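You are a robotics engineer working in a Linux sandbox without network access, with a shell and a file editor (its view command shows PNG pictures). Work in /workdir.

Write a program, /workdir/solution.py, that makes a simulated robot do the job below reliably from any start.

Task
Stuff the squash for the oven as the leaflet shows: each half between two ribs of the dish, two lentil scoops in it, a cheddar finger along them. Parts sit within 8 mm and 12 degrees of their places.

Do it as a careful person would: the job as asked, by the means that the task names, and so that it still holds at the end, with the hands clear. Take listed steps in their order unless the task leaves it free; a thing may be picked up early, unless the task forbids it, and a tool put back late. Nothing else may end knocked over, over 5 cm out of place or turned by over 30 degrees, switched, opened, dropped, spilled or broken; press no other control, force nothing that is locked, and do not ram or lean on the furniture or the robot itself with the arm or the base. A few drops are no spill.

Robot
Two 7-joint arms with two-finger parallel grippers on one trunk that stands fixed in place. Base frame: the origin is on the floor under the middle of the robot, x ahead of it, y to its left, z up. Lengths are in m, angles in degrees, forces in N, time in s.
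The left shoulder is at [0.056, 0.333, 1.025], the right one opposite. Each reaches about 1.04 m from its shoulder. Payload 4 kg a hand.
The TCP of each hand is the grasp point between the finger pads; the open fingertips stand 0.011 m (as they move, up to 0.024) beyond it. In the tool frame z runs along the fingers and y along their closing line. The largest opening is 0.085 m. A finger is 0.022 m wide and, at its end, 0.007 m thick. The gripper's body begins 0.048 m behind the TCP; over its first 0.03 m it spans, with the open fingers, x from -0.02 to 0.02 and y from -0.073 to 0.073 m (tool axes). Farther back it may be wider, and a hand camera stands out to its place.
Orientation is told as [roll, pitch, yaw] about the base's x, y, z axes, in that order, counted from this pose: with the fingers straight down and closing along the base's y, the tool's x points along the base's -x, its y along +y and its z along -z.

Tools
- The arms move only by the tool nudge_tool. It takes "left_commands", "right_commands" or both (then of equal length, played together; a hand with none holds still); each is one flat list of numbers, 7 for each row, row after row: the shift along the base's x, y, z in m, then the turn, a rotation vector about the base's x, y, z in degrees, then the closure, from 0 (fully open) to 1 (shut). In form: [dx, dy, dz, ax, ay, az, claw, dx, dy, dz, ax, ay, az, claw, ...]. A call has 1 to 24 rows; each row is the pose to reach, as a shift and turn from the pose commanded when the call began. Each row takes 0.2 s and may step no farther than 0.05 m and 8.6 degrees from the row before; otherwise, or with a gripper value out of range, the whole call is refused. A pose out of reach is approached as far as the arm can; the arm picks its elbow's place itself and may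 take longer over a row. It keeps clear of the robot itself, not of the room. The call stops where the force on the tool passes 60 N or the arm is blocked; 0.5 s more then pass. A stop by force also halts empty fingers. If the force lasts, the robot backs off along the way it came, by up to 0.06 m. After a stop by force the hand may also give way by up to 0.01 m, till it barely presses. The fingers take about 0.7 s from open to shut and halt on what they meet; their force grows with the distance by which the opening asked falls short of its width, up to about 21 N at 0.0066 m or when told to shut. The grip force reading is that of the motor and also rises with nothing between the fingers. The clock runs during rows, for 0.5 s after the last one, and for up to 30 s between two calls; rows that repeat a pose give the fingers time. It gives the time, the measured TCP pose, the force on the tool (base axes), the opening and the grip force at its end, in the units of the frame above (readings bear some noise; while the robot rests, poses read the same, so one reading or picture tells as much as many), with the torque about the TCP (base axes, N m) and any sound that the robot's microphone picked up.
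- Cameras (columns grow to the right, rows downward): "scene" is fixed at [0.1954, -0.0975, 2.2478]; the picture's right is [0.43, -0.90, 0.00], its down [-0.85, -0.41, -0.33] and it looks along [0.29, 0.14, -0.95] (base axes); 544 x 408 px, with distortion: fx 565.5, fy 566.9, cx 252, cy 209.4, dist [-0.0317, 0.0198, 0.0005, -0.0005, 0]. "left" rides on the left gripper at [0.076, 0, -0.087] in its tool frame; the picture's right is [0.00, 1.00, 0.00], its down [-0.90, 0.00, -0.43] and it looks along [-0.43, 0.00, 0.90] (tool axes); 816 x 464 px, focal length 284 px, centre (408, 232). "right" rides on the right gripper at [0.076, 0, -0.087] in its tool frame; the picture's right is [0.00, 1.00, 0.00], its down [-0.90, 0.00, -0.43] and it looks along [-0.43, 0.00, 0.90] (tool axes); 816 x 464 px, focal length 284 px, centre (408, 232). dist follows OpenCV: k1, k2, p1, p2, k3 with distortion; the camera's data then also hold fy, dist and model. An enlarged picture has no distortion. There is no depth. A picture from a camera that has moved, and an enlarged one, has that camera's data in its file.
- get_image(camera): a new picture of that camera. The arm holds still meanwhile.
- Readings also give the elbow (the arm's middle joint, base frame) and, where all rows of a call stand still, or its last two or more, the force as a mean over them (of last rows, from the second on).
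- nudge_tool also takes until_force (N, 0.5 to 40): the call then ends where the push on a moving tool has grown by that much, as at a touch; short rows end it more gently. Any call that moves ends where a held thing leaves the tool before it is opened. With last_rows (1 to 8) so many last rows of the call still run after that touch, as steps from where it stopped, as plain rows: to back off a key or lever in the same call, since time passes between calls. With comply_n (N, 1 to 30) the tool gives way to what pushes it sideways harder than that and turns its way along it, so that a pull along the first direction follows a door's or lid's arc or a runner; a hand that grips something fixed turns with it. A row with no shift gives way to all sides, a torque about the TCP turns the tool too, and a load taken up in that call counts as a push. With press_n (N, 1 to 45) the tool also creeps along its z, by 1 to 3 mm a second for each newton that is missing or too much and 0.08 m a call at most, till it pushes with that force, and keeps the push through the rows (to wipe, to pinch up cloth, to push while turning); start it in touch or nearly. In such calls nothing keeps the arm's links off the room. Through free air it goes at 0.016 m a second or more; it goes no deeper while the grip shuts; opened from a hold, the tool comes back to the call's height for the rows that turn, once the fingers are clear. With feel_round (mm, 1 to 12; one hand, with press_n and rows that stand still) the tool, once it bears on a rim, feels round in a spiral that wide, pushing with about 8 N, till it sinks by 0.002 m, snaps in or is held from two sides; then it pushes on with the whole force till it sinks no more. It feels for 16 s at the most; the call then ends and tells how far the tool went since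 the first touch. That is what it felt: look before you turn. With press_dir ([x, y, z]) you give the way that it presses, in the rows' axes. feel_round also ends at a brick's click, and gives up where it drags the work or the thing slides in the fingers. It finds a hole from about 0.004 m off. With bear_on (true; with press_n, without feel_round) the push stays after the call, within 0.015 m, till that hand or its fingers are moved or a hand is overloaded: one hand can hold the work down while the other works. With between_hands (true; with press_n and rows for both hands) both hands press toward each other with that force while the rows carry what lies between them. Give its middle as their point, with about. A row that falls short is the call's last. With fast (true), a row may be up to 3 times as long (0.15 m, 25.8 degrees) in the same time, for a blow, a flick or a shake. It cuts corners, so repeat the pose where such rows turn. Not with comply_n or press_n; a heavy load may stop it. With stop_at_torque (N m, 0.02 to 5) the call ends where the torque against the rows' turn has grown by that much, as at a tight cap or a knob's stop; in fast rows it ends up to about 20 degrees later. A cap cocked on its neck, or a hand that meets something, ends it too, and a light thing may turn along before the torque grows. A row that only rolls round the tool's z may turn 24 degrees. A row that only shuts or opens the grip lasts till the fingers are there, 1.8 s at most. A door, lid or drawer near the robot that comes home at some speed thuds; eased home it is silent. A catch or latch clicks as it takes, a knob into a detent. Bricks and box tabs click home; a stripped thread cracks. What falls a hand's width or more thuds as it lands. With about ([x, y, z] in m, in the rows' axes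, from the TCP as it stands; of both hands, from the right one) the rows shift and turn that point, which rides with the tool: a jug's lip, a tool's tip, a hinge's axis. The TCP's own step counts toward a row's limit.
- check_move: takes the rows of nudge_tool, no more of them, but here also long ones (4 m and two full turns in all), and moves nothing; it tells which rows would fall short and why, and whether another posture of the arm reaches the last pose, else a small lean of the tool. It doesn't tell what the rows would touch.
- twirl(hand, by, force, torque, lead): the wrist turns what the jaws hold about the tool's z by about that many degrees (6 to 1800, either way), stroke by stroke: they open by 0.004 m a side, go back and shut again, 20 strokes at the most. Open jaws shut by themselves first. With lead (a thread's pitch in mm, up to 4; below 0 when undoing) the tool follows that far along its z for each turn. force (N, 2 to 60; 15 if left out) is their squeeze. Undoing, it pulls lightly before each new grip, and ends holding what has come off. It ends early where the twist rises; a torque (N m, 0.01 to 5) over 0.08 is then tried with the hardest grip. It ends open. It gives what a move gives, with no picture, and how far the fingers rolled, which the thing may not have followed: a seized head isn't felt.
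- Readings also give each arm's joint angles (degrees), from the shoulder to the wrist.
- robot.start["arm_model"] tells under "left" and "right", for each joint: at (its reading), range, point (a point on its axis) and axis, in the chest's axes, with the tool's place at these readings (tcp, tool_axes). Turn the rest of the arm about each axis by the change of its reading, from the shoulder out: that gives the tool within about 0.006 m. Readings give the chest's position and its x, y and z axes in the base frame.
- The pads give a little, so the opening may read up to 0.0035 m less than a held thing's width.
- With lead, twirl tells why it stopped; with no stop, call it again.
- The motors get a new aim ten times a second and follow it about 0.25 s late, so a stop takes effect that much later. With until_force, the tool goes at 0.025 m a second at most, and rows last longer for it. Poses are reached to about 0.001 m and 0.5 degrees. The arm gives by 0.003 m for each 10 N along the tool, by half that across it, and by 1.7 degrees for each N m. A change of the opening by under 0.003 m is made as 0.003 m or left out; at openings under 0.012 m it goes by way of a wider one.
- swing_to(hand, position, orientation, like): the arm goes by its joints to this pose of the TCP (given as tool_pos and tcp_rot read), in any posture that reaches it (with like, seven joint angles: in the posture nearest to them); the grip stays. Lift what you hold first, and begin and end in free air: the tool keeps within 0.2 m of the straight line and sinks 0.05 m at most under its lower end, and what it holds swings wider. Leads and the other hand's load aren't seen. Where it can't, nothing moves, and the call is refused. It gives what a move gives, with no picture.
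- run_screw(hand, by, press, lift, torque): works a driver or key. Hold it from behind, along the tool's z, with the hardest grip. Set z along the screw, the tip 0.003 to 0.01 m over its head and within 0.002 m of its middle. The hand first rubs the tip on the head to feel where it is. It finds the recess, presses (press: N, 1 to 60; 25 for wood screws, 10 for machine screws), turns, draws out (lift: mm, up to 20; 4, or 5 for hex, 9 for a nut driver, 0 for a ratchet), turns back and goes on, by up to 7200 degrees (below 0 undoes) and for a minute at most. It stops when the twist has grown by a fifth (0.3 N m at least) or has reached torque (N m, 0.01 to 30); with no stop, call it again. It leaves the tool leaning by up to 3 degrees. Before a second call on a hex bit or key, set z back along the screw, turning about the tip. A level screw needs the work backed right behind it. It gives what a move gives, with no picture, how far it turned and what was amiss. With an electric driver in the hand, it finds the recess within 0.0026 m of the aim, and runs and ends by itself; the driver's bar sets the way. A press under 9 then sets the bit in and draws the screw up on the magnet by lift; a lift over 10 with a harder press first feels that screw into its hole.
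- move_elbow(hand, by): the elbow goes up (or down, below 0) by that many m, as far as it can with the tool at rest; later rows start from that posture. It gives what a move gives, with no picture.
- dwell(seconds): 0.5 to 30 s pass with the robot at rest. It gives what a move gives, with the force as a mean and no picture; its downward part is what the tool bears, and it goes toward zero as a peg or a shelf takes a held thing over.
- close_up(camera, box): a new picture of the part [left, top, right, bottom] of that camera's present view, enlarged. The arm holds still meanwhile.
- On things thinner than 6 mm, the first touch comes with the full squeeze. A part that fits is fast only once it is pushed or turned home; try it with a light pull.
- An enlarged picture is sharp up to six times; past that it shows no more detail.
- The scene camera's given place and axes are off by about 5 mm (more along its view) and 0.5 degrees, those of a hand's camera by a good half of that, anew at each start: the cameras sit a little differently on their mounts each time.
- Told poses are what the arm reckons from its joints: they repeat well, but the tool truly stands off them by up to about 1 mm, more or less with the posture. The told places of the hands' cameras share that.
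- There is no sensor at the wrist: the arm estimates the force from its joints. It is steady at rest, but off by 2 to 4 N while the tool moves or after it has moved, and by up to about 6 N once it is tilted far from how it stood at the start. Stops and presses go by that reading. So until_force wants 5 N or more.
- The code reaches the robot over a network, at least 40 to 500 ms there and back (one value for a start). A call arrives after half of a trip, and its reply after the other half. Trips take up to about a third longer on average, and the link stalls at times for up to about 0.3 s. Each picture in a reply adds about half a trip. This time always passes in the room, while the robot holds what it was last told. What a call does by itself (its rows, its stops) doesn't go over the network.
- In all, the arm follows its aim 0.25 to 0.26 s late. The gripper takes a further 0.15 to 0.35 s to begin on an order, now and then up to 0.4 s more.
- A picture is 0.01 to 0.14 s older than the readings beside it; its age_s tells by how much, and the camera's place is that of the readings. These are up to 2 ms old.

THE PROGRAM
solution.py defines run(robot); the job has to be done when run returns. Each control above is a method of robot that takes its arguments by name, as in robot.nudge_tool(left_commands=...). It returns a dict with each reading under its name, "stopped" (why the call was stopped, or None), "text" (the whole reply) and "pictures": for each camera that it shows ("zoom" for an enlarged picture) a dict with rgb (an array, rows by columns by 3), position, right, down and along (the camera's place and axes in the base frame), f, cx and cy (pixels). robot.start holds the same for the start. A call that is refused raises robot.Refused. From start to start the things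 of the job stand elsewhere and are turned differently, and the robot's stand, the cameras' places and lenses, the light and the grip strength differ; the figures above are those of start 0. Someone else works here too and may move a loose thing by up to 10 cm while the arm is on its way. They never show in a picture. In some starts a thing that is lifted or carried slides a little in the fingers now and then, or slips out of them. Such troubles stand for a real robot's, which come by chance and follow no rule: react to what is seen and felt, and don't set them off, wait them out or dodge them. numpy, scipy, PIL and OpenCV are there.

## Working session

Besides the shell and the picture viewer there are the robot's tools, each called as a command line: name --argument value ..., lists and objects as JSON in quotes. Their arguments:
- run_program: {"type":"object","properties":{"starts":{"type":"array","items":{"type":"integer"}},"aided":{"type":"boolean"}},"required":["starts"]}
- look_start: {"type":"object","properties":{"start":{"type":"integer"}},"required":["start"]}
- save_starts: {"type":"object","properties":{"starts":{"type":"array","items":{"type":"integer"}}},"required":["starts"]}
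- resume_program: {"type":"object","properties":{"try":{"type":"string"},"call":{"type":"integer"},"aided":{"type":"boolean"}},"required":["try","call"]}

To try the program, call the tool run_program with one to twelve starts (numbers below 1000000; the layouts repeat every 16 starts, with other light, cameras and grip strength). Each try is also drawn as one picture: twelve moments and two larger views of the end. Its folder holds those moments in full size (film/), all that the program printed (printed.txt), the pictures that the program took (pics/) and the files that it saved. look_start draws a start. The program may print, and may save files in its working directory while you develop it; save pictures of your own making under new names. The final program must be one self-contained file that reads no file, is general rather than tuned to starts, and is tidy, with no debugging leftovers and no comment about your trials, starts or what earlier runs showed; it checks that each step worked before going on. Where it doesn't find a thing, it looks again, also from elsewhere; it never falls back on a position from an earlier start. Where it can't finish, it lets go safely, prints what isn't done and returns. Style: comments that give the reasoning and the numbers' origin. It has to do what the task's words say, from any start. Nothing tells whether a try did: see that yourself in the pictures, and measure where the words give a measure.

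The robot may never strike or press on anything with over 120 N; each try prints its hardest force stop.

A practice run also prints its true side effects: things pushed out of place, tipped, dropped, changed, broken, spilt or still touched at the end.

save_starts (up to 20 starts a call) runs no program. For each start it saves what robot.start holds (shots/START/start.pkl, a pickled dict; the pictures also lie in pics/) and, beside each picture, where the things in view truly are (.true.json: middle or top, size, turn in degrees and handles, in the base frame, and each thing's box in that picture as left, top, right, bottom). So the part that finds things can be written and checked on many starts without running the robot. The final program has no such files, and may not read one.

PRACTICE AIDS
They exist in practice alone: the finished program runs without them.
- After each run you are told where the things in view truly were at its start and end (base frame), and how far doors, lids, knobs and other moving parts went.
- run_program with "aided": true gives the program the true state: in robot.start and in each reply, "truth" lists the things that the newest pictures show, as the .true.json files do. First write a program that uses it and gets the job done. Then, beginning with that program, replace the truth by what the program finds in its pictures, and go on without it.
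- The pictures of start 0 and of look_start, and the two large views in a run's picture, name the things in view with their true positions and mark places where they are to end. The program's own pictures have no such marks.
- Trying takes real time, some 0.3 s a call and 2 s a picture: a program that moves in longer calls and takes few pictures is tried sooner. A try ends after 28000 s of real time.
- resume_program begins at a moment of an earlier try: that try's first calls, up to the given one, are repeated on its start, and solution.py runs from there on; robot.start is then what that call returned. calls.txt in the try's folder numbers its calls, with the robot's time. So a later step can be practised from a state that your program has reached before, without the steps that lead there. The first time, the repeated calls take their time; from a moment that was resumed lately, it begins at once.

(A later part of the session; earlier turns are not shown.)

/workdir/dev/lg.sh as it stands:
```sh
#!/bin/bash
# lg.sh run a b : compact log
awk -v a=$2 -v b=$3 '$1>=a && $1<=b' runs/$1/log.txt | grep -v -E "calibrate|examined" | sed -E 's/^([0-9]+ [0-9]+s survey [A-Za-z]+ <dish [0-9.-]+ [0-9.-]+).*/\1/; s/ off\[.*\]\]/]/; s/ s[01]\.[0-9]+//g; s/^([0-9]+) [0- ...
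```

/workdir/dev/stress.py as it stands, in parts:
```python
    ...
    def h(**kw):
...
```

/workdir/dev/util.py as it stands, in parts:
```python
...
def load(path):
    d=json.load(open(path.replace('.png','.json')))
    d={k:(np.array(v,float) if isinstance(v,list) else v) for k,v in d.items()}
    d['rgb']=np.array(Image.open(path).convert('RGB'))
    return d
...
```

```bash
cd /workdir && dev/lg.sh 022_start45 250 500 220; tail -4 runs/022_start45/log.txt | cut -c1-1500
```

```text
250 done
252 inspect <scoop 619.8 -267.7 774.5 y2.4 t0 m1.00 err -0.2 0.3 1.5>
252 plan [right h0 l30>30 w30.7 o45 direct]
256 grip 0.0307 0.028 0.0307 5.4
265 done
267 inspect <scoop 697.1 -284.4 773.9 y14.2 t0 m1.00 err 0.1 0.6 0.9>
267 plan [right h0 l30>30 w30.7 o45 direct]
271 grip 0.0307 0.028 0.0307 4.1
280 done
293 survey False <dish 643.4 51.3
295 inspect <finge 542.2 274.2 765.2 y-42.6 t0 m1.00 err 0.2 0.2 0.2 0.4>
295 plan [left h-43 l10>10 w28.3 o42 direct]
299 grip 0.0283 0.0256 0.0282 4.1
308 done
312 inspect <finge 552.1 -214.6 765.0 y-89.9 t0 m1.00 err 0.1 0.4 0.0 0.1>
312 plan [right h90 l10>10 w28.3 o42 direct]
316 grip 0.0283 0.0256 0.0282 4.7
318 FAKE 0.0282 7 18
318 stopped right FAKE DROP 1 1 -0.9 [37.3, 74.8, 0.1] [45.7, 48.3, 46.0, 84.1, -45.1, 56.6, 48.8]
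318 NODELIVER
332 survey False <dish 643.5 51.2
336 inspect <finge 599.4 -121.3 765.0 y42.2 t0 m1.00 err 0.4 0.7 -0.0 0.2>
336 plan [right h42 l10>10 w28.3 o42 direct]
340 grip 0.0283 0.0256 0.0282 3.7
342 FAKE 0.0282 7 9
342 stopped right FAKE DROP 0 0.7 -1 [0.3, -0.4, -0.2] [53.1, 59.6, 56.7, 66.4, -47.6, 66.8, -1.1]
342 NODELIVER
356 survey False <dish 643.6 51.2
364 inspect <finge 640.8 -70.8 793.9 y-0.5 t44 m0.98 err 0.8 -0.8 0.9 -0.5 TILT44>
364 plan [right h89 l55>11 w69.7 o84 ASIDE]
370 grip 0.0697 0.067 0.0694 5.4
372 FAKE 0.0694 13 24
372 stopped right FAKE DROP -0.6 4.2 0 [-1.5, -4.7, -0.5] [53.7, 49.5, 42.7, 127.7, -172.0, 40.5, 139.1]
373 LAID [626.8, -165.4, 850.2]
380 SWING
388 survey False <dish 643.4 51.1
392 inspect <finge 646.6 -142.5 764.9 y84.9 t0 m1.00 err -0.4 0.5 -0.1 -0.1>
392 plan [right h85 l10>10 w28.3 o42 direct]
396 grip 0.0283 0.0256 0.0282 3
405 done
409 inspect <finge 552.3 375.3 764.8 y-89.9 t0 m1.00 err 0.3 0.3 -0.2 0.1>
409 plan [left h-90 l10>10 w28.3 o42 direct]
413 grip 0.0283 0.0256 0.0282 4.1
422 done
435 survey False <dish 643.4 49.0
443 inspect <scoop 664.4 134.8 798.2 y4.2 t104 m0.07 err -1.6 2.8 8.2>
443 plan [left h0 l55>-10 w31.4 o45 ASIDE]
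454 SWING
462 survey False <dish 641.9 50.4
484 survey True <dish 643.2 50.5
454 873s SWING
462 885s examined <scoop 627.0 550.3 773.3 y-0.3 t180 m0.43 s1.00 err 2.0 418.3 -16.7>
462 885s survey False <dish 641.9 50.4 772.8 y-0.1 t0 m0.99 s0.96 err -2.1 0.4 -0.2 -0.1> <scoop 623.9 49.1 791.0 y-7.6 t0 m0.72 s1.00 err 0.9 -0.9 1.0> <scoop 657.0 48.2 791.1 y13.1 t0 m0.73 s1.00 err 1.0 -0.8 1.1> <scoop 625.4 132.2 790.5 y-15.7 t0 m0.83 s1.00 err 0.4 0.2 0.5> <scoop 625.3 -32.0 790.6 y-1.6 t0 m0.85 s1.00 err 0.3 -1.0 0.6> <scoop 661.6 -33.4 790.5 y-35.4 t0 m0.78 s1.00 err 0.6 -1.4 0.5> <half 643.1 -30.9 780.2 y0.1 t0 m0.94 s1.00 err 0.1 1.1 0.2 0.1> <finge 644.1 -30.8 808.4 y0.3 t0 m0.99 s1.00 err 0.1 0.2 -0.6 0.3> <half 643.0 50.3 779.9 y0.4 t0 m0.87 s1.00 err -0.0 0.3 -0.1 0.4> <finge 643.7 50.7 808.2 y0.5 t0 m0.95 s1.00 err -0.3 0.7 -0.8 0.5> <half 642.0 131.7 780.3 y0.3 t0 m0.90 s1.00 err -0.0 -0.3 0.3 0.3> <finge 642.9 132.4 808.5 y0.2 t0 m0.87 s1.00 err -1.1 0.4 -0.5 0.2>
484 920s survey True <dish 643.2 50.5 772.8 y-0.0 t0 m1.00 s0.96 err -0.8 0.5 -0.2 -0.0> <scoop 623.9 49.1 791.0 y-7.6 t0 m0.72 s1.00 err 0.9 -0.9 1.0> <scoop 657.0 48.2 791.1 y13.1 t0 m0.73 s1.00 err 1.0 -0.8 1.1> <scoop 625.4 132.2 790.5 y-15.7 t0 m0.83 s1.00 err 0.4 0.2 0.5> <scoop 625.3 -32.0 790.6 y-1.6 t0 m0.85 s1.00 err 0.3 -1.0 0.6> <scoop 661.6 -33.4 790.5 y-35.4 t0 m0.78 s1.00 err 0.6 -1.4 0.5> <half 643.3 130.4 780.7 y-0.3 t0 m0.95 s0.98 err 1.3 -1.6 0.7 -0.3> <finge 644.2 131.1 808.7 y0.1 t0 m0.91 s1.00 err 0.2 -0.9 -0.3 0.1> <half 643.7 48.4 780.7 y0.3 t0 m0.93 s0.99 err 0.7 -1.6 0.7 0.3> <finge 644.6 49.0 808.7 y0.3 t0 m0.90 s1.00 err 0.6 -1.0 -0.3 0.3> <half 643.6 -33.1 780.9 y0.2 t0 m0.96 s0.99 err 0.6 -1.1 0.9 0.2> <finge 644.7 -32.9 809.1 y0.2 t0 m0.98 s1.00 err 0.7 -1.9 0.1 0.2>
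```

```bash
cd /workdir && awk '$1>=405 && $1<=445' runs/022_start45/log.txt | sed 's/> </>\n      </g' | cut -c1-200; awk '$1>=150 && $1<=294' runs/022_start45/log.txt | grep -E "done|survey" | sed 's/> </>\n      </g' | grep -E "^[0-9]|scoop 6[56][0-9].[0-9] 13" | cut -c1-200
```

```text
405 770s done <scoop 625.3 -32.0 790.6 y-1.6 t0 m0.85 s1.00 err 0.3 -1.0 0.6>
      <scoop 661.6 -33.4 790.5 y-35.4 t0 m0.78 s1.00 err 0.6 -1.4 0.5>
      <half 642.8 -31.3 780.6 y0.0 t0 m1.00 s1.00 err -0.2 0.7 0.6 0.0>
      <finge 643.8 -31.0 808.9 y0.4 t0 m0.99 s1.00 err -0.2 -0.0 -0.1 0.4>
409 780s inspect <finge 552.3 375.3 764.8 y-89.9 t0 m1.00 s1.00 err 0.3 0.3 -0.2 0.1>
409 780s plan [left h-90 l10>10 w28.3 o42 direct off[-4.3, -0.0, 21.2]]
413 790s grip 0.0283 0.0256 0.0282 4.1
413 790s picked <finge 553.1 376.5 764.8 y-90.0 t0 m1.00 s1.00 err 1.1 1.5 -0.2 0.0>
422 805s done <scoop 625.4 132.2 790.5 y-15.7 t0 m0.83 s1.00 err 0.4 0.2 0.5>
      <scoop 666.7 131.7 790.5 y-5.4 t0 m0.82 s1.00 err 0.7 -0.3 0.5>
      <half 642.4 131.7 780.6 y0.1 t0 m1.00 s1.00 err 0.4 -0.3 0.6 0.1>
      <finge 643.5 132.2 808.8 y0.3 t0 m0.94 s1.00 err -0.5 0.2 -0.2 0.3>
435 826s survey False <dish 643.4 49.0 772.8 y-0.0 t0 m0.99 s0.96 err -0.6 -1.0 -0.2 -0.0>
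      <scoop 623.9 49.1 791.0 y-7.6 t0 m0.72 s1.00 err 0.9 -0.9 1.0>
      <scoop 657.0 48.2 791.1 y13.1 t0 m0.73 s1.00 err 1.0 -0.8 1.1>
      <scoop 625.4 132.2 790.5 y-15.7 t0 m0.83 s1.00 err 0.4 0.2 0.5>
      <scoop 666.7 131.7 790.5 y-5.4 t0 m0.82 s1.00 err 0.7 -0.3 0.5>
      <scoop 625.3 -32.0 790.6 y-1.6 t0 m0.85 s1.00 err 0.3 -1.0 0.6>
      <scoop 661.6 -33.4 790.5 y-35.4 t0 m0.78 s1.00 err 0.6 -1.4 0.5>
      <half 643.2 -31.0 780.0 y0.1 t0 m0.94 s1.00 err 0.2 1.0 0.0 0.1>
      <finge 644.2 -30.9 808.2 y0.2 t0 m0.99 s1.00 err 0.2 0.1 -0.8 0.2>
      <half 643.0 50.5 779.8 y0.4 t0 m0.87 s1.00 err 0.0 0.5 -0.2 0.4>
      <finge 643.8 50.9 807.9 y0.5 t0 m0.91 s1.00 err -0.2 0.9 -1.1 0.5>
      <half 642.1 132.0 780.2 y0.3 t0 m0.88 s0.99 err 0.1 -0.0 0.2 0.3>
      <finge 643.0 132.7 808.4 y0.3 t0 m0.90 s1.00 err -1.0 0.7 -0.6 0.3>
443 837s examined <scoop 664.4 134.8 798.2 y4.2 t104 m0.07 s0.97 err -1.6 2.8 8.2>
443 837s inspect <scoop 664.4 134.8 798.2 y4.2 t104 m0.07 s0.97 err -1.6 2.8 8.2>
443 837s plan [left h0 l55>-10 w31.4 o45 ASIDE off[-10.6, -0.0, 22.0]]
159 302s survey False <dish 643.2 48.9 774.8 y-0.0 t0 m1.00 s0.96 err -0.8 -1.1 1.8 -0.0>
176 334s done <half 642.6 131.2 782.4 y0.1 t0 m1.00 s1.00 err 0.6 -0.8 2.4 0.1>
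189 356s survey False <dish 643.5 48.8 774.8 y-0.1 t0 m1.00 s0.94 err -0.5 -1.2 1.8 -0.1>
204 382s done <half 642.3 132.1 782.2 y0.2 t0 m1.00 s1.00 err 0.3 0.1 2.2 0.2>
      <scoop 665.9 132.3 792.2 y-13.9 t0 m0.86 s1.00 err -0.1 0.3 2.2>
219 408s done <half 642.1 132.5 782.1 y0.3 t0 m1.00 s1.00 err 0.1 0.5 2.1 0.3>
234 433s done <half 642.8 50.7 782.0 y0.4 t0 m1.00 s1.00 err -0.2 0.7 2.0 0.4>
250 460s done <half 642.9 50.5 781.5 y0.4 t0 m1.00 s1.00 err -0.1 0.5 1.5 0.4>
265 486s done <half 643.3 -31.1 781.0 y0.1 t0 m1.00 s1.00 err 0.3 0.9 1.0 0.1>
280 510s done <half 643.2 -30.9 780.8 y0.1 t0 m1.00 s1.00 err 0.2 1.1 0.8 0.1>
293 531s survey False <dish 643.4 51.3 773.1 y-0.0 t0 m1.00 s0.96 err -0.6 1.3 0.1 -0.0>
      <scoop 666.7 131.5 790.8 y-29.4 t0 m0.82 s1.00 err 0.7 -0.5 0.8>
```

```bash
cd /workdir && dev/lg.sh 022_start45 159 220 220; cat dev/px.py | head -50; cat dev/ev.py | head -60
```

```text
159 survey False <dish 643.2 48.9
163 inspect <half 648.4 215.0 777.4 y-2.6 t0 m0.99 err 0.4 -1.0 2.4 0.4>
163 plan [left h-3 l30>30 w56.0 o70 direct]
167 grip 0.056 0.0533 0.056 7
176 done
189 survey False <dish 643.5 48.8
191 inspect <scoop 696.8 -144.9 775.3 y2.9 t0 m1.00 err -0.2 0.1 2.3>
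191 plan [right h45 l30>30 w30.7 o45 direct]
195 grip 0.0307 0.028 0.0301 3.3
204 done
206 inspect <scoop 621.7 -144.5 775.3 y3.1 t0 m1.00 err -0.3 0.5 2.3>
206 plan [right h0 l30>30 w30.7 o45 direct]
210 grip 0.0307 0.028 0.0307 4.2
219 done
import sys,glob; sys.path.insert(0,'/workdir/dev')
from rp import *
rng=np.random.default_rng(0)
D={}
def poly(v,pts,grow):
    m=np.zeros(v.clear.shape,np.uint8); cv2.fillConvexPoly(m,cv2.convexHull(np.round(v.project(pts)*16).astype(np.int32)),1,shift=4)
    k=int(round(abs(grow)*v.f/v.depth(pts).mean()))
    if k: m=(cv2.dilate if grow>0 else cv2.erode)(m,cv2.getStructuringElement(cv2.MORPH_ELLIPSE,(2*k+1,2*k+1)))
    return m>0
def body(t): return t.at(np.concatenate(t.kind.bodies[0]))
for path in sorted(glob.glob('/workdir/runs/01[34]_*/out.pkl')):
    F=views(path)
    for f in F[2::2]:
        v=f['mk'](); T=[t for t in truths(f) if t.tt<4 and (v.depth(t.pos[None])[0]>0.04)]
        grown={t:poly(v,body(t),0.003) for t in T}
        grip=cv2.erode(v.clear,np.ones((9,9)))>0.5
        def add(name,m):
            px=v.rgb[m&grip]
            if len(px): D.setdefault(name,[]).append(px[rng.choice(len(px),min(len(px),150),replace=False)])
        def cover(t,kinds): 
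            m=np.zeros(v.clear.shape,bool)
            for o in T:
                if o is not t and o.kind in kinds: m|=grown[o]
            return m
        for t in T:
            if t.kind is SCOOP:
                add('scoop_in' if t.pos[2]>0.77 else 'scoop',poly(v,body(t),-0.003)&~cover(t,[CHEDDAR]) if np.linalg.norm((t.pos-v.origin)[:2])<0.08 else np.zeros_like(grip))
            if t.kind is HALF:
                c=cover(t,[SCOOP,CHEDDAR]); hol=t.at(oval(0.041,0.02,0.031,2.5))
                add('hollow',poly(v,hol,-0.001)&~c); add('rim',poly(v,t.at(t.kind.bodies[0][0]),-0.002)&~poly(v,hol,0.002)&~c)
                add('halfside',poly(v,body(t),-0.002)&~poly(v,t.at(t.kind.bodies[0][0]),0.002)&~cover(t,PARTS)&(t.pos[2]<0.762))
            if t.kind is CHEDDAR:
                top=t.at(t.kind.bodies[0][0]); add('ctop',poly(v,top,-0.003)); add('cside',poly(v,body(t),-0.0015)&~poly(v,top,0.002))
            if t.kind is DISH:
                add('dishrim',poly(v,t.at(oblong(0.0845,0.1355,0.026,0.017)),-0.0015)&~poly(v,t.at(oblong(0.0845,0.1355,0.026,0.017)),-0.004)&~cover(t,PARTS))
                add('dish',poly(v,body(t),-0.006)&~cover(t,PARTS))
                bd=Thing(DISH,t.pos-[0.022,0,0],t.rot)
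                add('board',poly(v,bd.at(oblong(0.11,0.39,0,0.02)),-0.003)&~cover(None,PARTS+(DISH,))&~poly(v,t.at(oblong(0.09,0.14,0,0.02)),0.002))
D={k:np.concatenate(v) for k,v in D.items()}
pickle.dump(D,open('/tmp/px.pkl','wb')); print({k:len(v) for k,v in D.items()})
"""fit every true thing from a perturbed start in recorded pictures; error statistics by kind and context"""
import sys,glob; sys.path.insert(0,'/workdir/dev')
from rp import *
from multiprocessing import Pool
KINDS=sys.argv[1].split(','); STEP=int(sys.argv[2]); PAT=sys.argv[3] if len(sys.argv)>3 else '01[34]'
def one(path):
    rng=np.random.default_rng(0); R=[]
    for f in views(path)[2::STEP]:
        T=[t for t in truths(f) if t.tt<3]; v=None
        for t in T:
            name=t.kind.name.split()[-1]
            if name not in KINDS: continue
            d=np.linalg.norm((t.pos-f['pic']['position'])[:2]); h=f['pic']['position'][2]-t.pos[2]
            held=f['force']>1.5 and np.linalg.norm(t.pos-f['pos'])<0.045 and abs(t.pos[1]-f['pos'][1])<0.01 and t.kind is not DISH and not (t.kind is HALF and f['gap']<0.05) and not (t.kind is SCOOP and f['gap']<0.029)
            if d>1.1*h: continue
            if t.kind is SCOOP and any(c.kind is CHEDDAR and c.outside(t.pos)<0.01 for c in T): continue
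            if t.kind is SCOOP and f['force']>1.5 and (not held or t.pos[2]<0.785): continue
            v=v or f['mk']()
            g=Thing(t.kind,t.pos+np.r_[rng.normal(0,0.002,2),0.001],turn(t.yaw+rng.normal(0,1 if t.kind is DISH else 3)))
            r=fit(g,[v],**({'height':0.01} if t.kind is DISH else {}))
            if r.seen<0.3: continue
            ctx='held' if held else ('near' if h<0.21 else 'far')+('-busy' if f['force']>1.5 else '') if t.kind is DISH else ('in' if t.pos[2]>0.763 else 'board')+('-steep' if d<0.3*h else '-slant')
            R.append((name,ctx,*(1000*(r.pos-t.pos)),0 if t.kind is SCOOP else fold(r.yaw-t.yaw),r.match,path.split('/')[-2],f['n'],*(t.pos*1000)))
    return R
if __name__=='__main__':
    R=sum(Pool(2).map(one,sorted(glob.glob('/workdir/runs/%s_*/out.pkl'%PAT))),[])
    for key in sorted({r[:2] for r in R}):
        Q=[r for r in R if r[:2]==key]; A=np.array([r[2:7] for r in Q]); e=np.hypot(A[:,0]-0.7,A[:,1])
        w=Q[int(np.argmax(e-5*A[:,4]))]
        print('%-7s%-12s n%4d  mean %4.1f %4.1f %4.1f  off p50 %.1f p95 %.1f max %.1f  yaw p95 %.1f max %.1f  match p50 %.2f p5 %.2f min %.2f  %s %d'%(*key,len(A),*A[:,:3].mean(0),*np.percentile(e,[50,95,100]),*np.percentile(abs(A[:,3]),[95,100]),*np.percentile(A[:,4],[50,5,0]),w[7],w[8]))
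```

```bash
cd /workdir && ls runs/021_start49; head -c 1500 runs/021_start49/printed.txt; python - <<'E'
import pickle,glob,numpy as np
rows=[]
for p in sorted(glob.glob('runs/01[678]_*/out.pkl')+glob.glob('runs/02[12]_*/out.pkl')):
    O=pickle.load(open(p,'rb'))
    T=None
    for r in O[::-1]:
        t=r.get('truth') or []
        if sum('scoop' in x['name'] for x in t)==6 and any('dish' in x['name'] for x in t): T=t;break
    if T is None: print(p,'none'); continue
    dish=np.array(next(x for x in T if 'oven dish' in x['name'])['centre'])
    H=[np.array(x['centre']) for x in T if 'hollow' in x['name']]
    for x in T:
        if 'scoop' in x['name']:
            c=np.array(x['centre']); h=min(H,key=lambda h:abs(h[1]-c[1]))
            far=c[0]>h[0]
            slot=dish+[0,round((c[1]-dish[1])/0.0825)*0.0825,0]
            rows.append((far,*(1000*(c-h)[:2]),*(1000*(c-slot)[:2]),c[2]))
    del O
A=np.array(rows)
for far in (0,1):
    B=A[(A[:,0]==far)&(abs(A[:,5]-0.79)<0.002)]
    print(far,len(B),'rel half x',np.percentile(B[:,1],[0,5,25,50,75,95,100]).round(1),'y',np.percentile(B[:,2],[0,5,50,95,100]).round(1))
    print('    rel dish x',np.percentile(B[:,3],[0,5,25,50,75,95,100]).round(1),'y',np.percentile(B[:,4],[0,5,50,95,100]).round(1))
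E
```

```text
calls.txt
film
film.png
log.txt
out.pkl
pics
printed.txt
solution.py
All three halves are stuffed.
calls 271 troubles 1 drops 0 max tilt 0
0 72 rel half x [-22.  -19.4 -19.  -18.  -18.  -17.  -15. ] y [-1. -1.  0.  1.  2.]
    rel dish x [-23.  -21.  -20.  -19.  -19.  -17.5 -15. ] y [-1.5 -1.5  0.   1.5  3.5]
1 72 rel half x [12.  14.  17.  17.  18.  20.9 24. ] y [-3. -2.  0.  2.  3.]
    rel dish x [10.  13.  16.  16.  17.  19.9 22. ] y [-3.5 -2.5 -0.5  1.5  4.5]
```

View /workdir/start0/pics/000_scene.png

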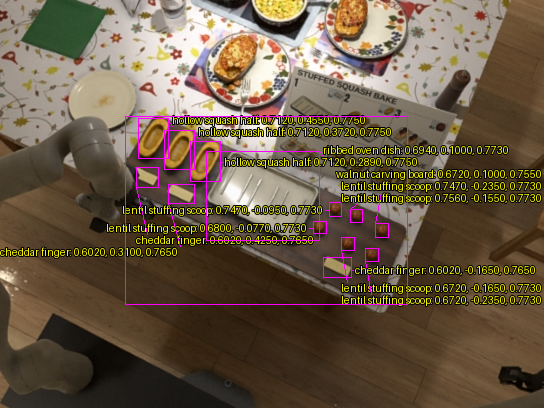

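```bash
cd /workdir && cat > dev/hop.py <<'E'
import pickle,glob,numpy as np,sys
rows=[]
for p in sorted(sum([glob.glob('runs/%s_*/out.pkl'%a) for a in sys.argv[1:]],[])):
    O=pickle.load(open(p,'rb'))
    pics=[(i,r) for i,r in enumerate(O) if r.get('pictures') and r.get('truth')]
    for (i,a),(j,b) in zip(pics,pics[1:]):
        for side in ('left','right'):
            if a.get(side+'_finger_force',0)>0.8 and abs(a[side+'_finger_gap']-0.0307)<0.0015 and b[side+'_finger_force']<0.8:
                S=[np.array(x['centre']) for x in a['truth'] if 'scoop' in x['name']]
                S2=[x for x in b['truth'] if 'scoop' in x['name']]
                H=[np.array(x['centre']) for x in a['truth'] if 'hollow' in x['name']]
                s=min(S,key=lambda s:np.linalg.norm(s-a[side+'_tool_pos']))
                if s[2]<0.795 or not H: continue
                h=min(H,key=lambda h:np.linalg.norm((h-s)[:2]))
                if abs(h[1]-s[1])>0.005: continue
                t=min(S2,key=lambda x:np.linalg.norm((np.array(x['centre'])-s)[:2]))
                others=[o for o in S if o is not s and abs(o[1]-h[1])<0.01 and abs(o[0]-h[0])<0.04]
                push=[0,0]
                if others:
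                    o=others[0]; o2=min((np.array(x['centre']) for x in S2),key=lambda x:np.linalg.norm(x-o)); push=1000*(o2-o)[:2]
                last=[r for r in O[i:j] if r.get(side+'_finger_force',0)>0.8][-1]
                dz=last[side+'_tool_pos'][2]-a[side+'_tool_pos'][2]
                rows.append((len(others),*(1000*(s-h)[:2]),1000*(s[2]+dz-0.79),*(1000*(np.array(t['centre'])-s)[:2]),*push,t['tilt'],a[side+'_tcp_rot'][1],p.split('/')[1],i))
    del O
pickle.dump(rows,open('/tmp/hop.pkl','wb'))
A=np.array([r[:10] for r in rows])
np.set_printoptions(suppress=True,linewidth=150)
for n in (0,1):
    B=A[A[:,0]==n]; print('others',n,len(B))
    for k,name in enumerate(['x','y','drop','hopx','hopy','pushx','pushy','tilt','pitch'],1): print('  ',name,np.percentile(B[:,k],[0,5,25,50,75,95,100]).round(1))
for r in rows:
    if np.hypot(r[4],r[5])>2.5 or np.hypot(r[6],r[7])>2.5: print(np.round(r[:10],1),r[10:])
E
python dev/hop.py 017 018 021 022
```

```text
Traceback (most recent call last):
  File "/workdir/dev/hop.py", line 29, in <module>
    B=A[A[:,0]==n]; print('others',n,len(B))
        ~^^^^^
IndexError: too many indices for array: array is 1-dimensional, but 2 were indexed
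```

```bash
cd /workdir && python - <<'E'
import pickle
O=pickle.load(open('runs/021_start51/out.pkl','rb'))
for i,r in list(enumerate(O))[88:112]:
    print(i,r['call'],list(r.get('pictures') or []),len(r.get('truth') or []),r.get('right_finger_force'),r.get('right_finger_gap'),r.get('right_tool_pos'))
print(O[95].keys())
E
```

```text
88 nudge_tool [] 16 8.0 0.0304 [0.6042, 0.0809, 0.8243]
89 nudge_tool [] 16 0.0 0.0396 [0.6043, 0.081, 0.8244]
90 nudge_tool [] 16 0.0 0.0396 [0.6045, 0.0808, 0.8604]
91 nudge_tool [] 16 0.1 0.0852 [0.5336, 0.0824, 0.8613]
92 get_image ['right'] 16 None None None
93 nudge_tool [] 16 0.0 0.0852 [0.5124, -0.1952, 0.8609]
94 get_image ['right'] 16 None None None
95 nudge_tool [] 16 0.1 0.0452 [0.5658, -0.1959, 0.8254]
96 get_image ['right'] 16 None None None
97 nudge_tool [] 16 0.0 0.0452 [0.5672, -0.1949, 0.7911]
98 nudge_tool [] 16 8.8 0.0304 [0.5666, -0.1948, 0.7913]
99 nudge_tool [] 16 8.0 0.0304 [0.5666, -0.1946, 0.8464]
100 nudge_tool [] 16 8.2 0.0304 [0.5686, 0.0822, 0.8457]
101 get_image ['right'] 16 None None None
102 nudge_tool [] 16 8.8 0.0304 [0.5689, 0.0821, 0.8245]
103 get_image ['right'] 16 None None None
104 nudge_tool [] 16 0.1 0.0396 [0.569, 0.0822, 0.8249]
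105 nudge_tool [] 16 0.2 0.0396 [0.5687, 0.0818, 0.861]
106 nudge_tool [] 16 0.1 0.0852 [0.5346, 0.0818, 0.8604]
107 get_image ['right'] 16 None None None
108 nudge_tool [] 16 0.0 0.0852 [0.5863, -0.2654, 0.8611]
109 get_image ['right'] 16 None None None
110 nudge_tool [] 16 0.1 0.0449 [0.6411, -0.2659, 0.8253]
111 get_image ['right'] 16 None None None
dict_keys(['stopped', 'text', 'time', 'left_tool_pos', 'left_tcp_rot', 'left_wrist_force', 'left_wrist_torque', 'left_finger_gap', 'left_finger_force', 'left_joint angles', 'left_elbow', 'right_tool_pos', 'right_tcp_rot', 'right_wrist_force', 'right_wrist_torque', 'right_finger_gap', 'right_finger_force', 'right_joint angles', 'right_elbow', "right joints allow a turn about the tool's z of", 'chest position', 'chest axes', 'truth', 'pictures', 'call', 'args'])
```

```bash
cd /workdir && python - <<'E'
s=open('dev/hop.py').read()
s=s.replace("    pics=[","    for i in range(1,len(O)):\n        O[i]={**{k:v for k,v in O[i-1].items() if k.startswith(('left_','right_'))},**O[i]}\n    pics=[")
open('dev/hop.py','w').write(s)
E
python dev/hop.py 017 018 021 022
```

```text
others 0 72
   x [-18.  16.  17.  17.  18.  18.  19.]
   y [-1. -1.  0.  0.  0.  1.  1.]
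   drop [15.  15.  16.  16.2 17.  17.4 20. ]
   hopx [-6.  -3.5 -1.   0.   1.   3.5  6. ]
   hopy [-3.  -2.  -1.   0.   0.   1.5  3. ]
   pushx [0. 0. 0. 0. 0. 0. 0.]
   pushy [0. 0. 0. 0. 0. 0. 0.]
   tilt [0. 0. 0. 0. 0. 0. 0.]
   pitch [29.7 29.8 29.9 30.1 30.2 30.3 30.4]
others 1 71
   x [-20. -19. -19. -18. -18. -17.  17.]
   y [-1. -1.  0.  0.  0.  1.  1.]
   drop [15.  15.5 16.  16.  17.  17.8 19. ]
   hopx [-2. -1.  0.  0.  0.  1.  3.]
   hopy [-1. -1.  0.  0.  0.  1.  2.]
   pushx [0. 0. 0. 0. 0. 0. 0.]
   pushy [0. 0. 0. 0. 0. 0. 0.]
   tilt [0. 0. 0. 0. 0. 0. 0.]
   pitch [29.5 29.7 29.9 30.1 30.2 30.4 30.5]
[ 0.  18.  -1.  18.1 -4.   1.   0.   0.   0.  30.1] ('018_start29', 150)
[ 0.  18.   0.  16.   4.   0.   0.   0.   0.  29.9] ('018_start30', 117)
[ 0.  17.   1.  16.  -3.  -1.   0.   0.   0.  29.9] ('018_start33', 87)
[ 0.  17.  -1.  16.   0.   3.   0.   0.   0.  30.1] ('018_start35', 107)
[ 0.  16.   0.  16.1  3.  -1.   0.   0.   0.  30. ] ('018_start37', 148)
[ 0.  17.   0.  16.  -2.   3.   0.   0.   0.  29.8] ('018_start38', 109)
[ 0.  17.  -1.  16.8  5.   2.   0.   0.   0.  29.8] ('018_start38', 161)
[ 0.  18.   1.  15.7 -3.   1.   0.   0.   0.  30.2] ('018_start39', 86)
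[ 0.  18.   0.  16.6  4.   0.   0.   0.   0.  30.1] ('018_start39', 177)
[  1.  -19.    0.   16.4   3.    1.    0.    0.    0.   29.9] ('021_start49', 128)
[ 0.  18.   0.  16.  -3.  -3.   0.   0.   0.  30.2] ('021_start49', 174)
[  0.  -18.    0.   17.   -4.    1.    0.    0.    0.   30.1] ('021_start51', 149)
[  1.  -18.    0.   17.    3.    2.    0.    0.    0.   30.2] ('022_start41', 401)
[ 0.  18.   0.  17.  -3.   0.   0.   0.   0.  30.2] ('022_start42', 403)
[ 0.  18.   0.  17.  -6.   3.   0.   0.   0.  29.8] ('022_start44', 235)
[ 0.  17.   0.  17.   3.  -1.   0.   0.   0.  29.9] ('022_start44', 342)
[ 0.  18.   0.  15.   6.   0.   0.   0.   0.  29.7] ('022_start45', 200)
[ 0.  17.   0.  15.  -4.  -1.   0.   0.   0.  30.2] ('022_start45', 230)
```

```bash
cd /workdir && dev/lg.sh 022_start42 0 800 120 | grep -v -E "done$|survey|^[0-9]+ grip" | grep -v -E "inspect .* t0 m(1.00|0.9)" | grep -v "h0 l30>30 w30.7 o45 direct" | head -90
```

```text
19 plan [left h-0 l30>30 w56.0 o70 direct]
34 plan [left h-0 l30>30 w56.0 o70 direct]
40 FAKE 0.056 8 12
40 stopped left FAKE DROP 1.1 0.2 -1 [-0.2, 0.3, 0.1] [41.7, 48.1, 20.0, 82.9, 1.1, 24.5, -31.8]
40 NODELIVER
62 inspect <half 698.2 92.3 786.4 y-1.0 t2 m0.99 err 0.2 0.3 0.4 0.0>
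62 plan [left h-1 l30>30 w56.0 o70 direct]
79 plan [left h-0 l30>30 w56.0 o70 direct]
113 FAKE 0.0304 4 13
113 stopped right FAKE DROP 1.7 -1.8 -0.5 [-15.7, 116.1, 0.1] [33.2, 55.0, -3.0, 66.0, 32.5, 38.1, -57.1]
113 NODELIVER
135 inspect <scoop 738.0 5.7 782.4 y-5.4 t82 m0.82 err -0.0 -3.3 0.4 TILT81>
135 plan [right h90 l30>-10 w32.8 o47 ASIDE]
150 LAID [645.8, -142.1, 803.3]
174 inspect <scoop 638.0 -140.6 776.4 y-77.1 t127 m0.94 err 1.0 0.4 0.4 TILT130>
174 plan [right h0 l-10>55 w32.9 o47 ASIDE]
182 stopped right None -0.8 -1.4 -0.5 [35.6, 274.1, 0.2] [26.5, 79.7, 10.6, 2.2, -15.1, 106.7, -27.1]
186 LAID [693.4, 268.3, 789.6]
210 FAKE 0.0304 6 13
210 stopped right FAKE DROP 1.6 -3.1 -1 [10.2, 68.8, -0.1] [53.1, 58.1, 31.1, 64.7, -11.1, 37.7, -34.0]
210 NODELIVER
232 inspect <scoop 684.0 55.2 792.7 y1.3 t84 m0.85 err -0.0 0.2 0.7 TILT88>
232 plan [left h-90 l55>-10 w32.3 o41 ASIDE]
243 LAID [690.3, 342.6, 800.1]
250 SWING
268 inspect <scoop 711.2 266.3 775.2 y-89.9 t87 m1.00 err 1.2 -0.7 0.2 TILT88>
268 plan [left h0 l-10>55 w32.4 o46 ASIDE]
280 LAID [692.7, 269.4, 789.1]
306 FAKE 0.0294 5 14
306 stopped left FAKE DROP 1.4 -1.4 -0.2 [5.4, -114.2, 1.5] [43.4, 49.2, 29.4, 85.3, -21.6, 23.1, -10.0]
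306 NODELIVER
328 inspect <scoop 712.0 95.2 801.2 y23.5 t139 m0.92 err 0.0 2.2 -1.8 TILT49>
328 plan [left h-90 l55>-10 w32.4 o46 ASIDE]
341 LAID [713.0, 254.2, 795.7]
348 SWING
366 inspect <scoop 703.2 252.4 775.2 y-84.7 t87 m1.00 err 1.2 -0.6 0.2 TILT88>
366 plan [left h0 l-10>55 w32.5 o47 ASIDE]
376 LAID [692.4, 268.3, 790.1]
411 plan [right h30 l30>30 w30.7 o45 direct]
417 FAKE 0.0304 7 16
417 stopped right FAKE DROP 1.1 -2.3 0.5 [-11.4, 117.2, 0.1] [52.9, 57.3, 43.2, 72.3, -41.6, 34.9, 4.2]
417 NODELIVER
439 inspect <scoop 743.7 -34.9 811.5 y22.9 t85 m0.92 err 0.7 -0.9 0.5 TILT88>
439 plan [right h90 l55>-10 w34.7 o49 ASIDE]
449 FAKE 0.0336 12 24
449 stopped right FAKE DROP 2.7 -2.4 -1.3 [-6.6, -10.7, 0.4] [45.7, 50.0, 34.6, 115.0, -169.4, 33.9, 143.4]
450 LAID [689.3, -129.5, 847.9]
457 SWING
475 inspect <scoop 696.8 -101.2 776.1 y81.3 t87 m0.89 err -0.2 -0.2 0.1 TILT88>
475 plan [right h-90 l0>-10 w30.4 o44 ASIDE]
481 stopped right stopped in row 3 (right hand): the held thing left the tool; -0.3 0.2 1.8 [-0.1, 0.1, 0.0] [26.2, 65.0
487 LAID [675.8, -139.8, 792.5]
511 inspect <scoop 677.0 -139.1 774.6 y-2.9 t89 m0.96 err 1.0 -0.1 -0.4 TILT88>
511 plan [right h75 l55>-10 w33.3 o47 ASIDE]
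515 stopped right stopped in row 3 (right hand): the held thing left the tool; -1.4 -0.8 0.5 [-0.2, 0.1, -0.2] [-36.9, 8
516 NOGRIP 0.03334 0.04734 0.0474 0.1
540 inspect <scoop 678.1 -139.2 773.7 y-2.3 t90 m0.96 err 1.1 -0.2 -1.3 TILT88>
540 plan [right h-90 l-10>55 w32.4 o46 ASIDE]
548 FAKE 0.0294 15 24
548 stopped right FAKE DROP -1.4 -0.1 0.3 [8.7, 241.4, 0.2] [26.1, 78.5, 23.2, 2.7, -33.0, 100.5, -79.9]
552 LAID [691.3, 268.5, 788.6]
667 plan [left h-90 l10>10 w28.3 o42 direct]
684 plan [right h-72 l10>10 w28.3 o42 direct]
701 plan [left h-90 l10>10 w28.3 o42 direct]
```

```bash
cd /workdir && cat > dev/moved.py <<'E'
import pickle,glob,numpy as np,sys
for p in sorted(sum([glob.glob('runs/%s_*/out.pkl'%a) for a in sys.argv[1:]],[])):
    O=pickle.load(open(p,'rb'))
    board=None; last=None; busy=False
    for i,r in enumerate(O):
        if r.get('call')=='nudge_tool' and max(r.get('left_finger_force',0),r.get('right_finger_force',0))>0.8: busy=True
        if not(r.get('pictures') and r.get('truth')): continue
        T=r['truth']
        for t in T:
            if 'board' in t['name']: board=np.array(t['centre'])
        P=[(t['name'].split()[-1],np.array(t['centre'])) for t in T if t['name'].split()[-1] in ('half','scoop','finger','dish','board')]
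        if last is not None and not busy:
            gone=[(n,c) for n,c in last if not any(n==m and np.linalg.norm(c-d)<0.004 for m,d in P)]
            new=[(n,c) for n,c in P if not any(n==m and np.linalg.norm(c-d)<0.004 for m,d in last)]
            for n,c in gone:
                for m,d in new:
                    if n==m and np.linalg.norm(c-d)<0.105 and not any(np.linalg.norm(d-k)<0.004 for k in known):
                        print(p.split('/')[1],i,n,'from',(1000*(c-board)).round(),'to',(1000*(d-board)).round(),'by',round(1000*np.linalg.norm(c-d)))
        if last is None: known=[]
        known+= [c for n,c in P]
        last=P; busy=False
    del O
E
python dev/moved.py 013 014 015 016 017 018 021 022 | head -60
```

```text
013_start1 87 scoop from [38. 82. 51.] to [38. 82. 35.] by 16
013_start1 102 scoop from [ 3. 82. 51.] to [ 2. 82. 35.] by 16
013_start1 117 scoop from [39.  0. 50.] to [39.  0. 35.] by 15
013_start1 132 scoop from [ 3. -1. 50.] to [ 3. -1. 35.] by 15
013_start1 147 scoop from [ 39. -83.  51.] to [ 39. -83.  35.] by 16
013_start1 162 scoop from [  3. -82.  51.] to [  2. -82.  35.] by 16
013_start3 42 half from [ 40. 272.  20.] to [ 23. 200.  20.] by 74
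013_start3 101 scoop from [39. 80. 51.] to [40. 83. 35.] by 16
013_start3 116 scoop from [ 3. 82. 50.] to [ 3. 82. 35.] by 15
013_start3 181 scoop from [  2. -81.  50.] to [  2. -81.  35.] by 15
014_start16 106 scoop from [ 2. 81. 50.] to [ 2. 81. 35.] by 15
014_start16 205 scoop from [  4. -83.  51.] to [  3. -83.  35.] by 16
014_start18 88 scoop from [38. 81. 50.] to [38. 82. 35.] by 15
014_start18 103 scoop from [ 3. 82. 51.] to [ 2. 82. 35.] by 16
014_start18 118 scoop from [39. -1. 50.] to [39.  0. 35.] by 15
014_start18 133 scoop from [ 3.  1. 51.] to [ 2.  1. 35.] by 16
014_start18 165 scoop from [  2. -81.  51.] to [  2. -81.  35.] by 16
014_start20 59 half from [ 39. 274.  20.] to [ 39. 184.  20.] by 90
014_start20 117 scoop from [39. 80. 52.] to [39. 81. 35.] by 17
014_start20 132 scoop from [ 3. 83. 51.] to [ 3. 82. 35.] by 16
014_start20 200 scoop from [ 39. -84.  51.] to [ 38. -81.  35.] by 16
014_start21 105 scoop from [ 3. 82. 51.] to [ 2. 82. 35.] by 16
014_start21 137 scoop from [ 4.  1. 52.] to [ 3.  1. 35.] by 17
014_start21 152 scoop from [ 39. -82.  52.] to [ 39. -82.  35.] by 17
014_start21 167 scoop from [  3. -82.  51.] to [  3. -82.  35.] by 16
014_start22 89 scoop from [40. 81. 51.] to [40. 81. 35.] by 16
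014_start22 104 scoop from [ 4. 81. 50.] to [ 3. 81. 35.] by 15
014_start22 120 scoop from [39.  0. 50.] to [38.  0. 35.] by 15
014_start22 152 scoop from [ 37. -81.  50.] to [ 38. -81.  35.] by 15
014_start22 167 scoop from [  2. -81.  51.] to [  2. -81.  35.] by 16
014_start23 104 scoop from [ 3. 82. 51.] to [ 3. 82. 35.] by 16
014_start23 119 scoop from [40.  2. 51.] to [41.  1. 35.] by 16
014_start23 134 scoop from [ 4. -1. 51.] to [ 3.  0. 35.] by 16
014_start23 150 scoop from [ 38. -81.  51.] to [ 43. -82.  35.] by 17
014_start23 175 scoop from [  3. -80.  50.] to [  2. -80.  35.] by 15
014_start24 120 scoop from [39. -1. 51.] to [39.  0. 35.] by 16
014_start24 135 scoop from [ 2.  1. 51.] to [ 2.  1. 35.] by 16
014_start24 150 scoop from [ 39. -82.  51.] to [ 39. -82.  35.] by 16
014_start24 165 scoop from [  3. -81.  51.] to [  3. -81.  35.] by 16
014_start25 87 scoop from [39. 82. 50.] to [39. 82. 35.] by 15
014_start25 102 scoop from [ 2. 82. 51.] to [ 1. 82. 35.] by 16
014_start25 133 scoop from [ 2.  1. 50.] to [ 2.  1. 35.] by 15
014_start25 149 scoop from [ 39. -80.  51.] to [ 38. -81.  35.] by 16
014_start26 22 half from [ 40. 189.  20.] to [ 10. 194.  20.] by 30
014_start26 114 scoop from [ 3. 83. 51.] to [ 3. 83. 35.] by 16
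014_start26 146 scoop from [ 3.  0. 50.] to [ 3.  0. 35.] by 15
014_start26 179 scoop from [  1. -81.  51.] to [  1. -81.  35.] by 16
014_start27 89 scoop from [39. 80. 52.] to [39. 80. 35.] by 17
014_start27 104 scoop from [ 3. 81. 51.] to [ 3. 81. 35.] by 16
014_start27 428 scoop from [  3. -82.  51.] to [  3. -82.  35.] by 16
015_start25 23 scoop from [   0. -335.   18.] to [ -30. -273.   18.] by 69
017_start16 142 scoop from [ 2.  1. 52.] to [ 2.  1. 35.] by 17
017_start16 173 scoop from [  4. -83.  52.] to [  3. -82.  35.] by 17
017_start23 91 scoop from [39. 81. 51.] to [39. 81. 35.] by 16
017_start23 106 scoop from [ 3. 81. 52.] to [ 3. 81. 35.] by 17
017_start23 137 scoop from [ 3. -1. 50.] to [ 3. -1. 35.] by 15
017_start23 154 scoop from [ 38. -84.  51.] to [ 39. -83.  35.] by 16
017_start23 169 scoop from [  3. -82.  51.] to [  3. -82.  35.] by 16
018_start28 109 scoop from [ 3. 82. 50.] to [ 3. 82. 35.] by 15
018_start28 140 scoop from [ 3.  0. 51.] to [ 3.  0. 35.] by 16Exception ignored on flushing sys.stdout:
BrokenPipeError: [Errno 32] Broken pipe
```

```bash
cd /workdir && python dev/moved.py 013 014 015 016 017 018 019 020 021 022 | awk '$NF>19'
```

```text
013_start3 42 half from [ 40. 272.  20.] to [ 23. 200.  20.] by 74
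014_start20 59 half from [ 39. 274.  20.] to [ 39. 184.  20.] by 90
014_start26 22 half from [ 40. 189.  20.] to [ 10. 194.  20.] by 30
015_start25 23 scoop from [   0. -335.   18.] to [ -30. -273.   18.] by 69
018_start31 83 scoop from [   0. -195.   18.] to [ -27. -237.   18.] by 50
018_start32 157 scoop from [   0. -335.   18.] to [ -43. -371.   18.] by 56
018_start34 35 half from [ 40. 272.  20.] to [ 41. 220.  20.] by 52
018_start35 80 scoop from [   0. -195.   18.] to [ -96. -183.   18.] by 97
018_start38 132 scoop from [  75. -265.   18.] to [  55. -193.   19.] by 75
018_start38 135 scoop from [  55. -193.   19.] to [  49. -174.   18.] by 20
018_start39 106 scoop from [  75. -195.   18.] to [ -14. -194.   18.] by 89
019_start40 60 half from [ 40. 272.  20.] to [ 17. 182.  20.] by 93
019_start40 116 half from [ 23. -83.  47.] to [ 21. -83.  25.] by 22
019_start44 128 half from [ 40. 355.  20.] to [ 39. 305.  20.] by 50
019_start46 37 half from [ 40. 272.  20.] to [ 55. 205.  20.] by 69
020_start41 50 half from [ 40. 355.  20.] to [ 11. 295.  20.] by 67
020_start44 409 scoop from [139. 291.  55.] to [139. 292.  35.] by 20
021_start49 101 scoop from [ -12. -208.   18.] to [ -69. -205.   18.] by 57
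021_start52 52 half from [ 40. 355.  20.] to [ 23. 261.  20.] by 96
022_start44 222 scoop from [39.  1. 55.] to [39.  1. 35.] by 20
```

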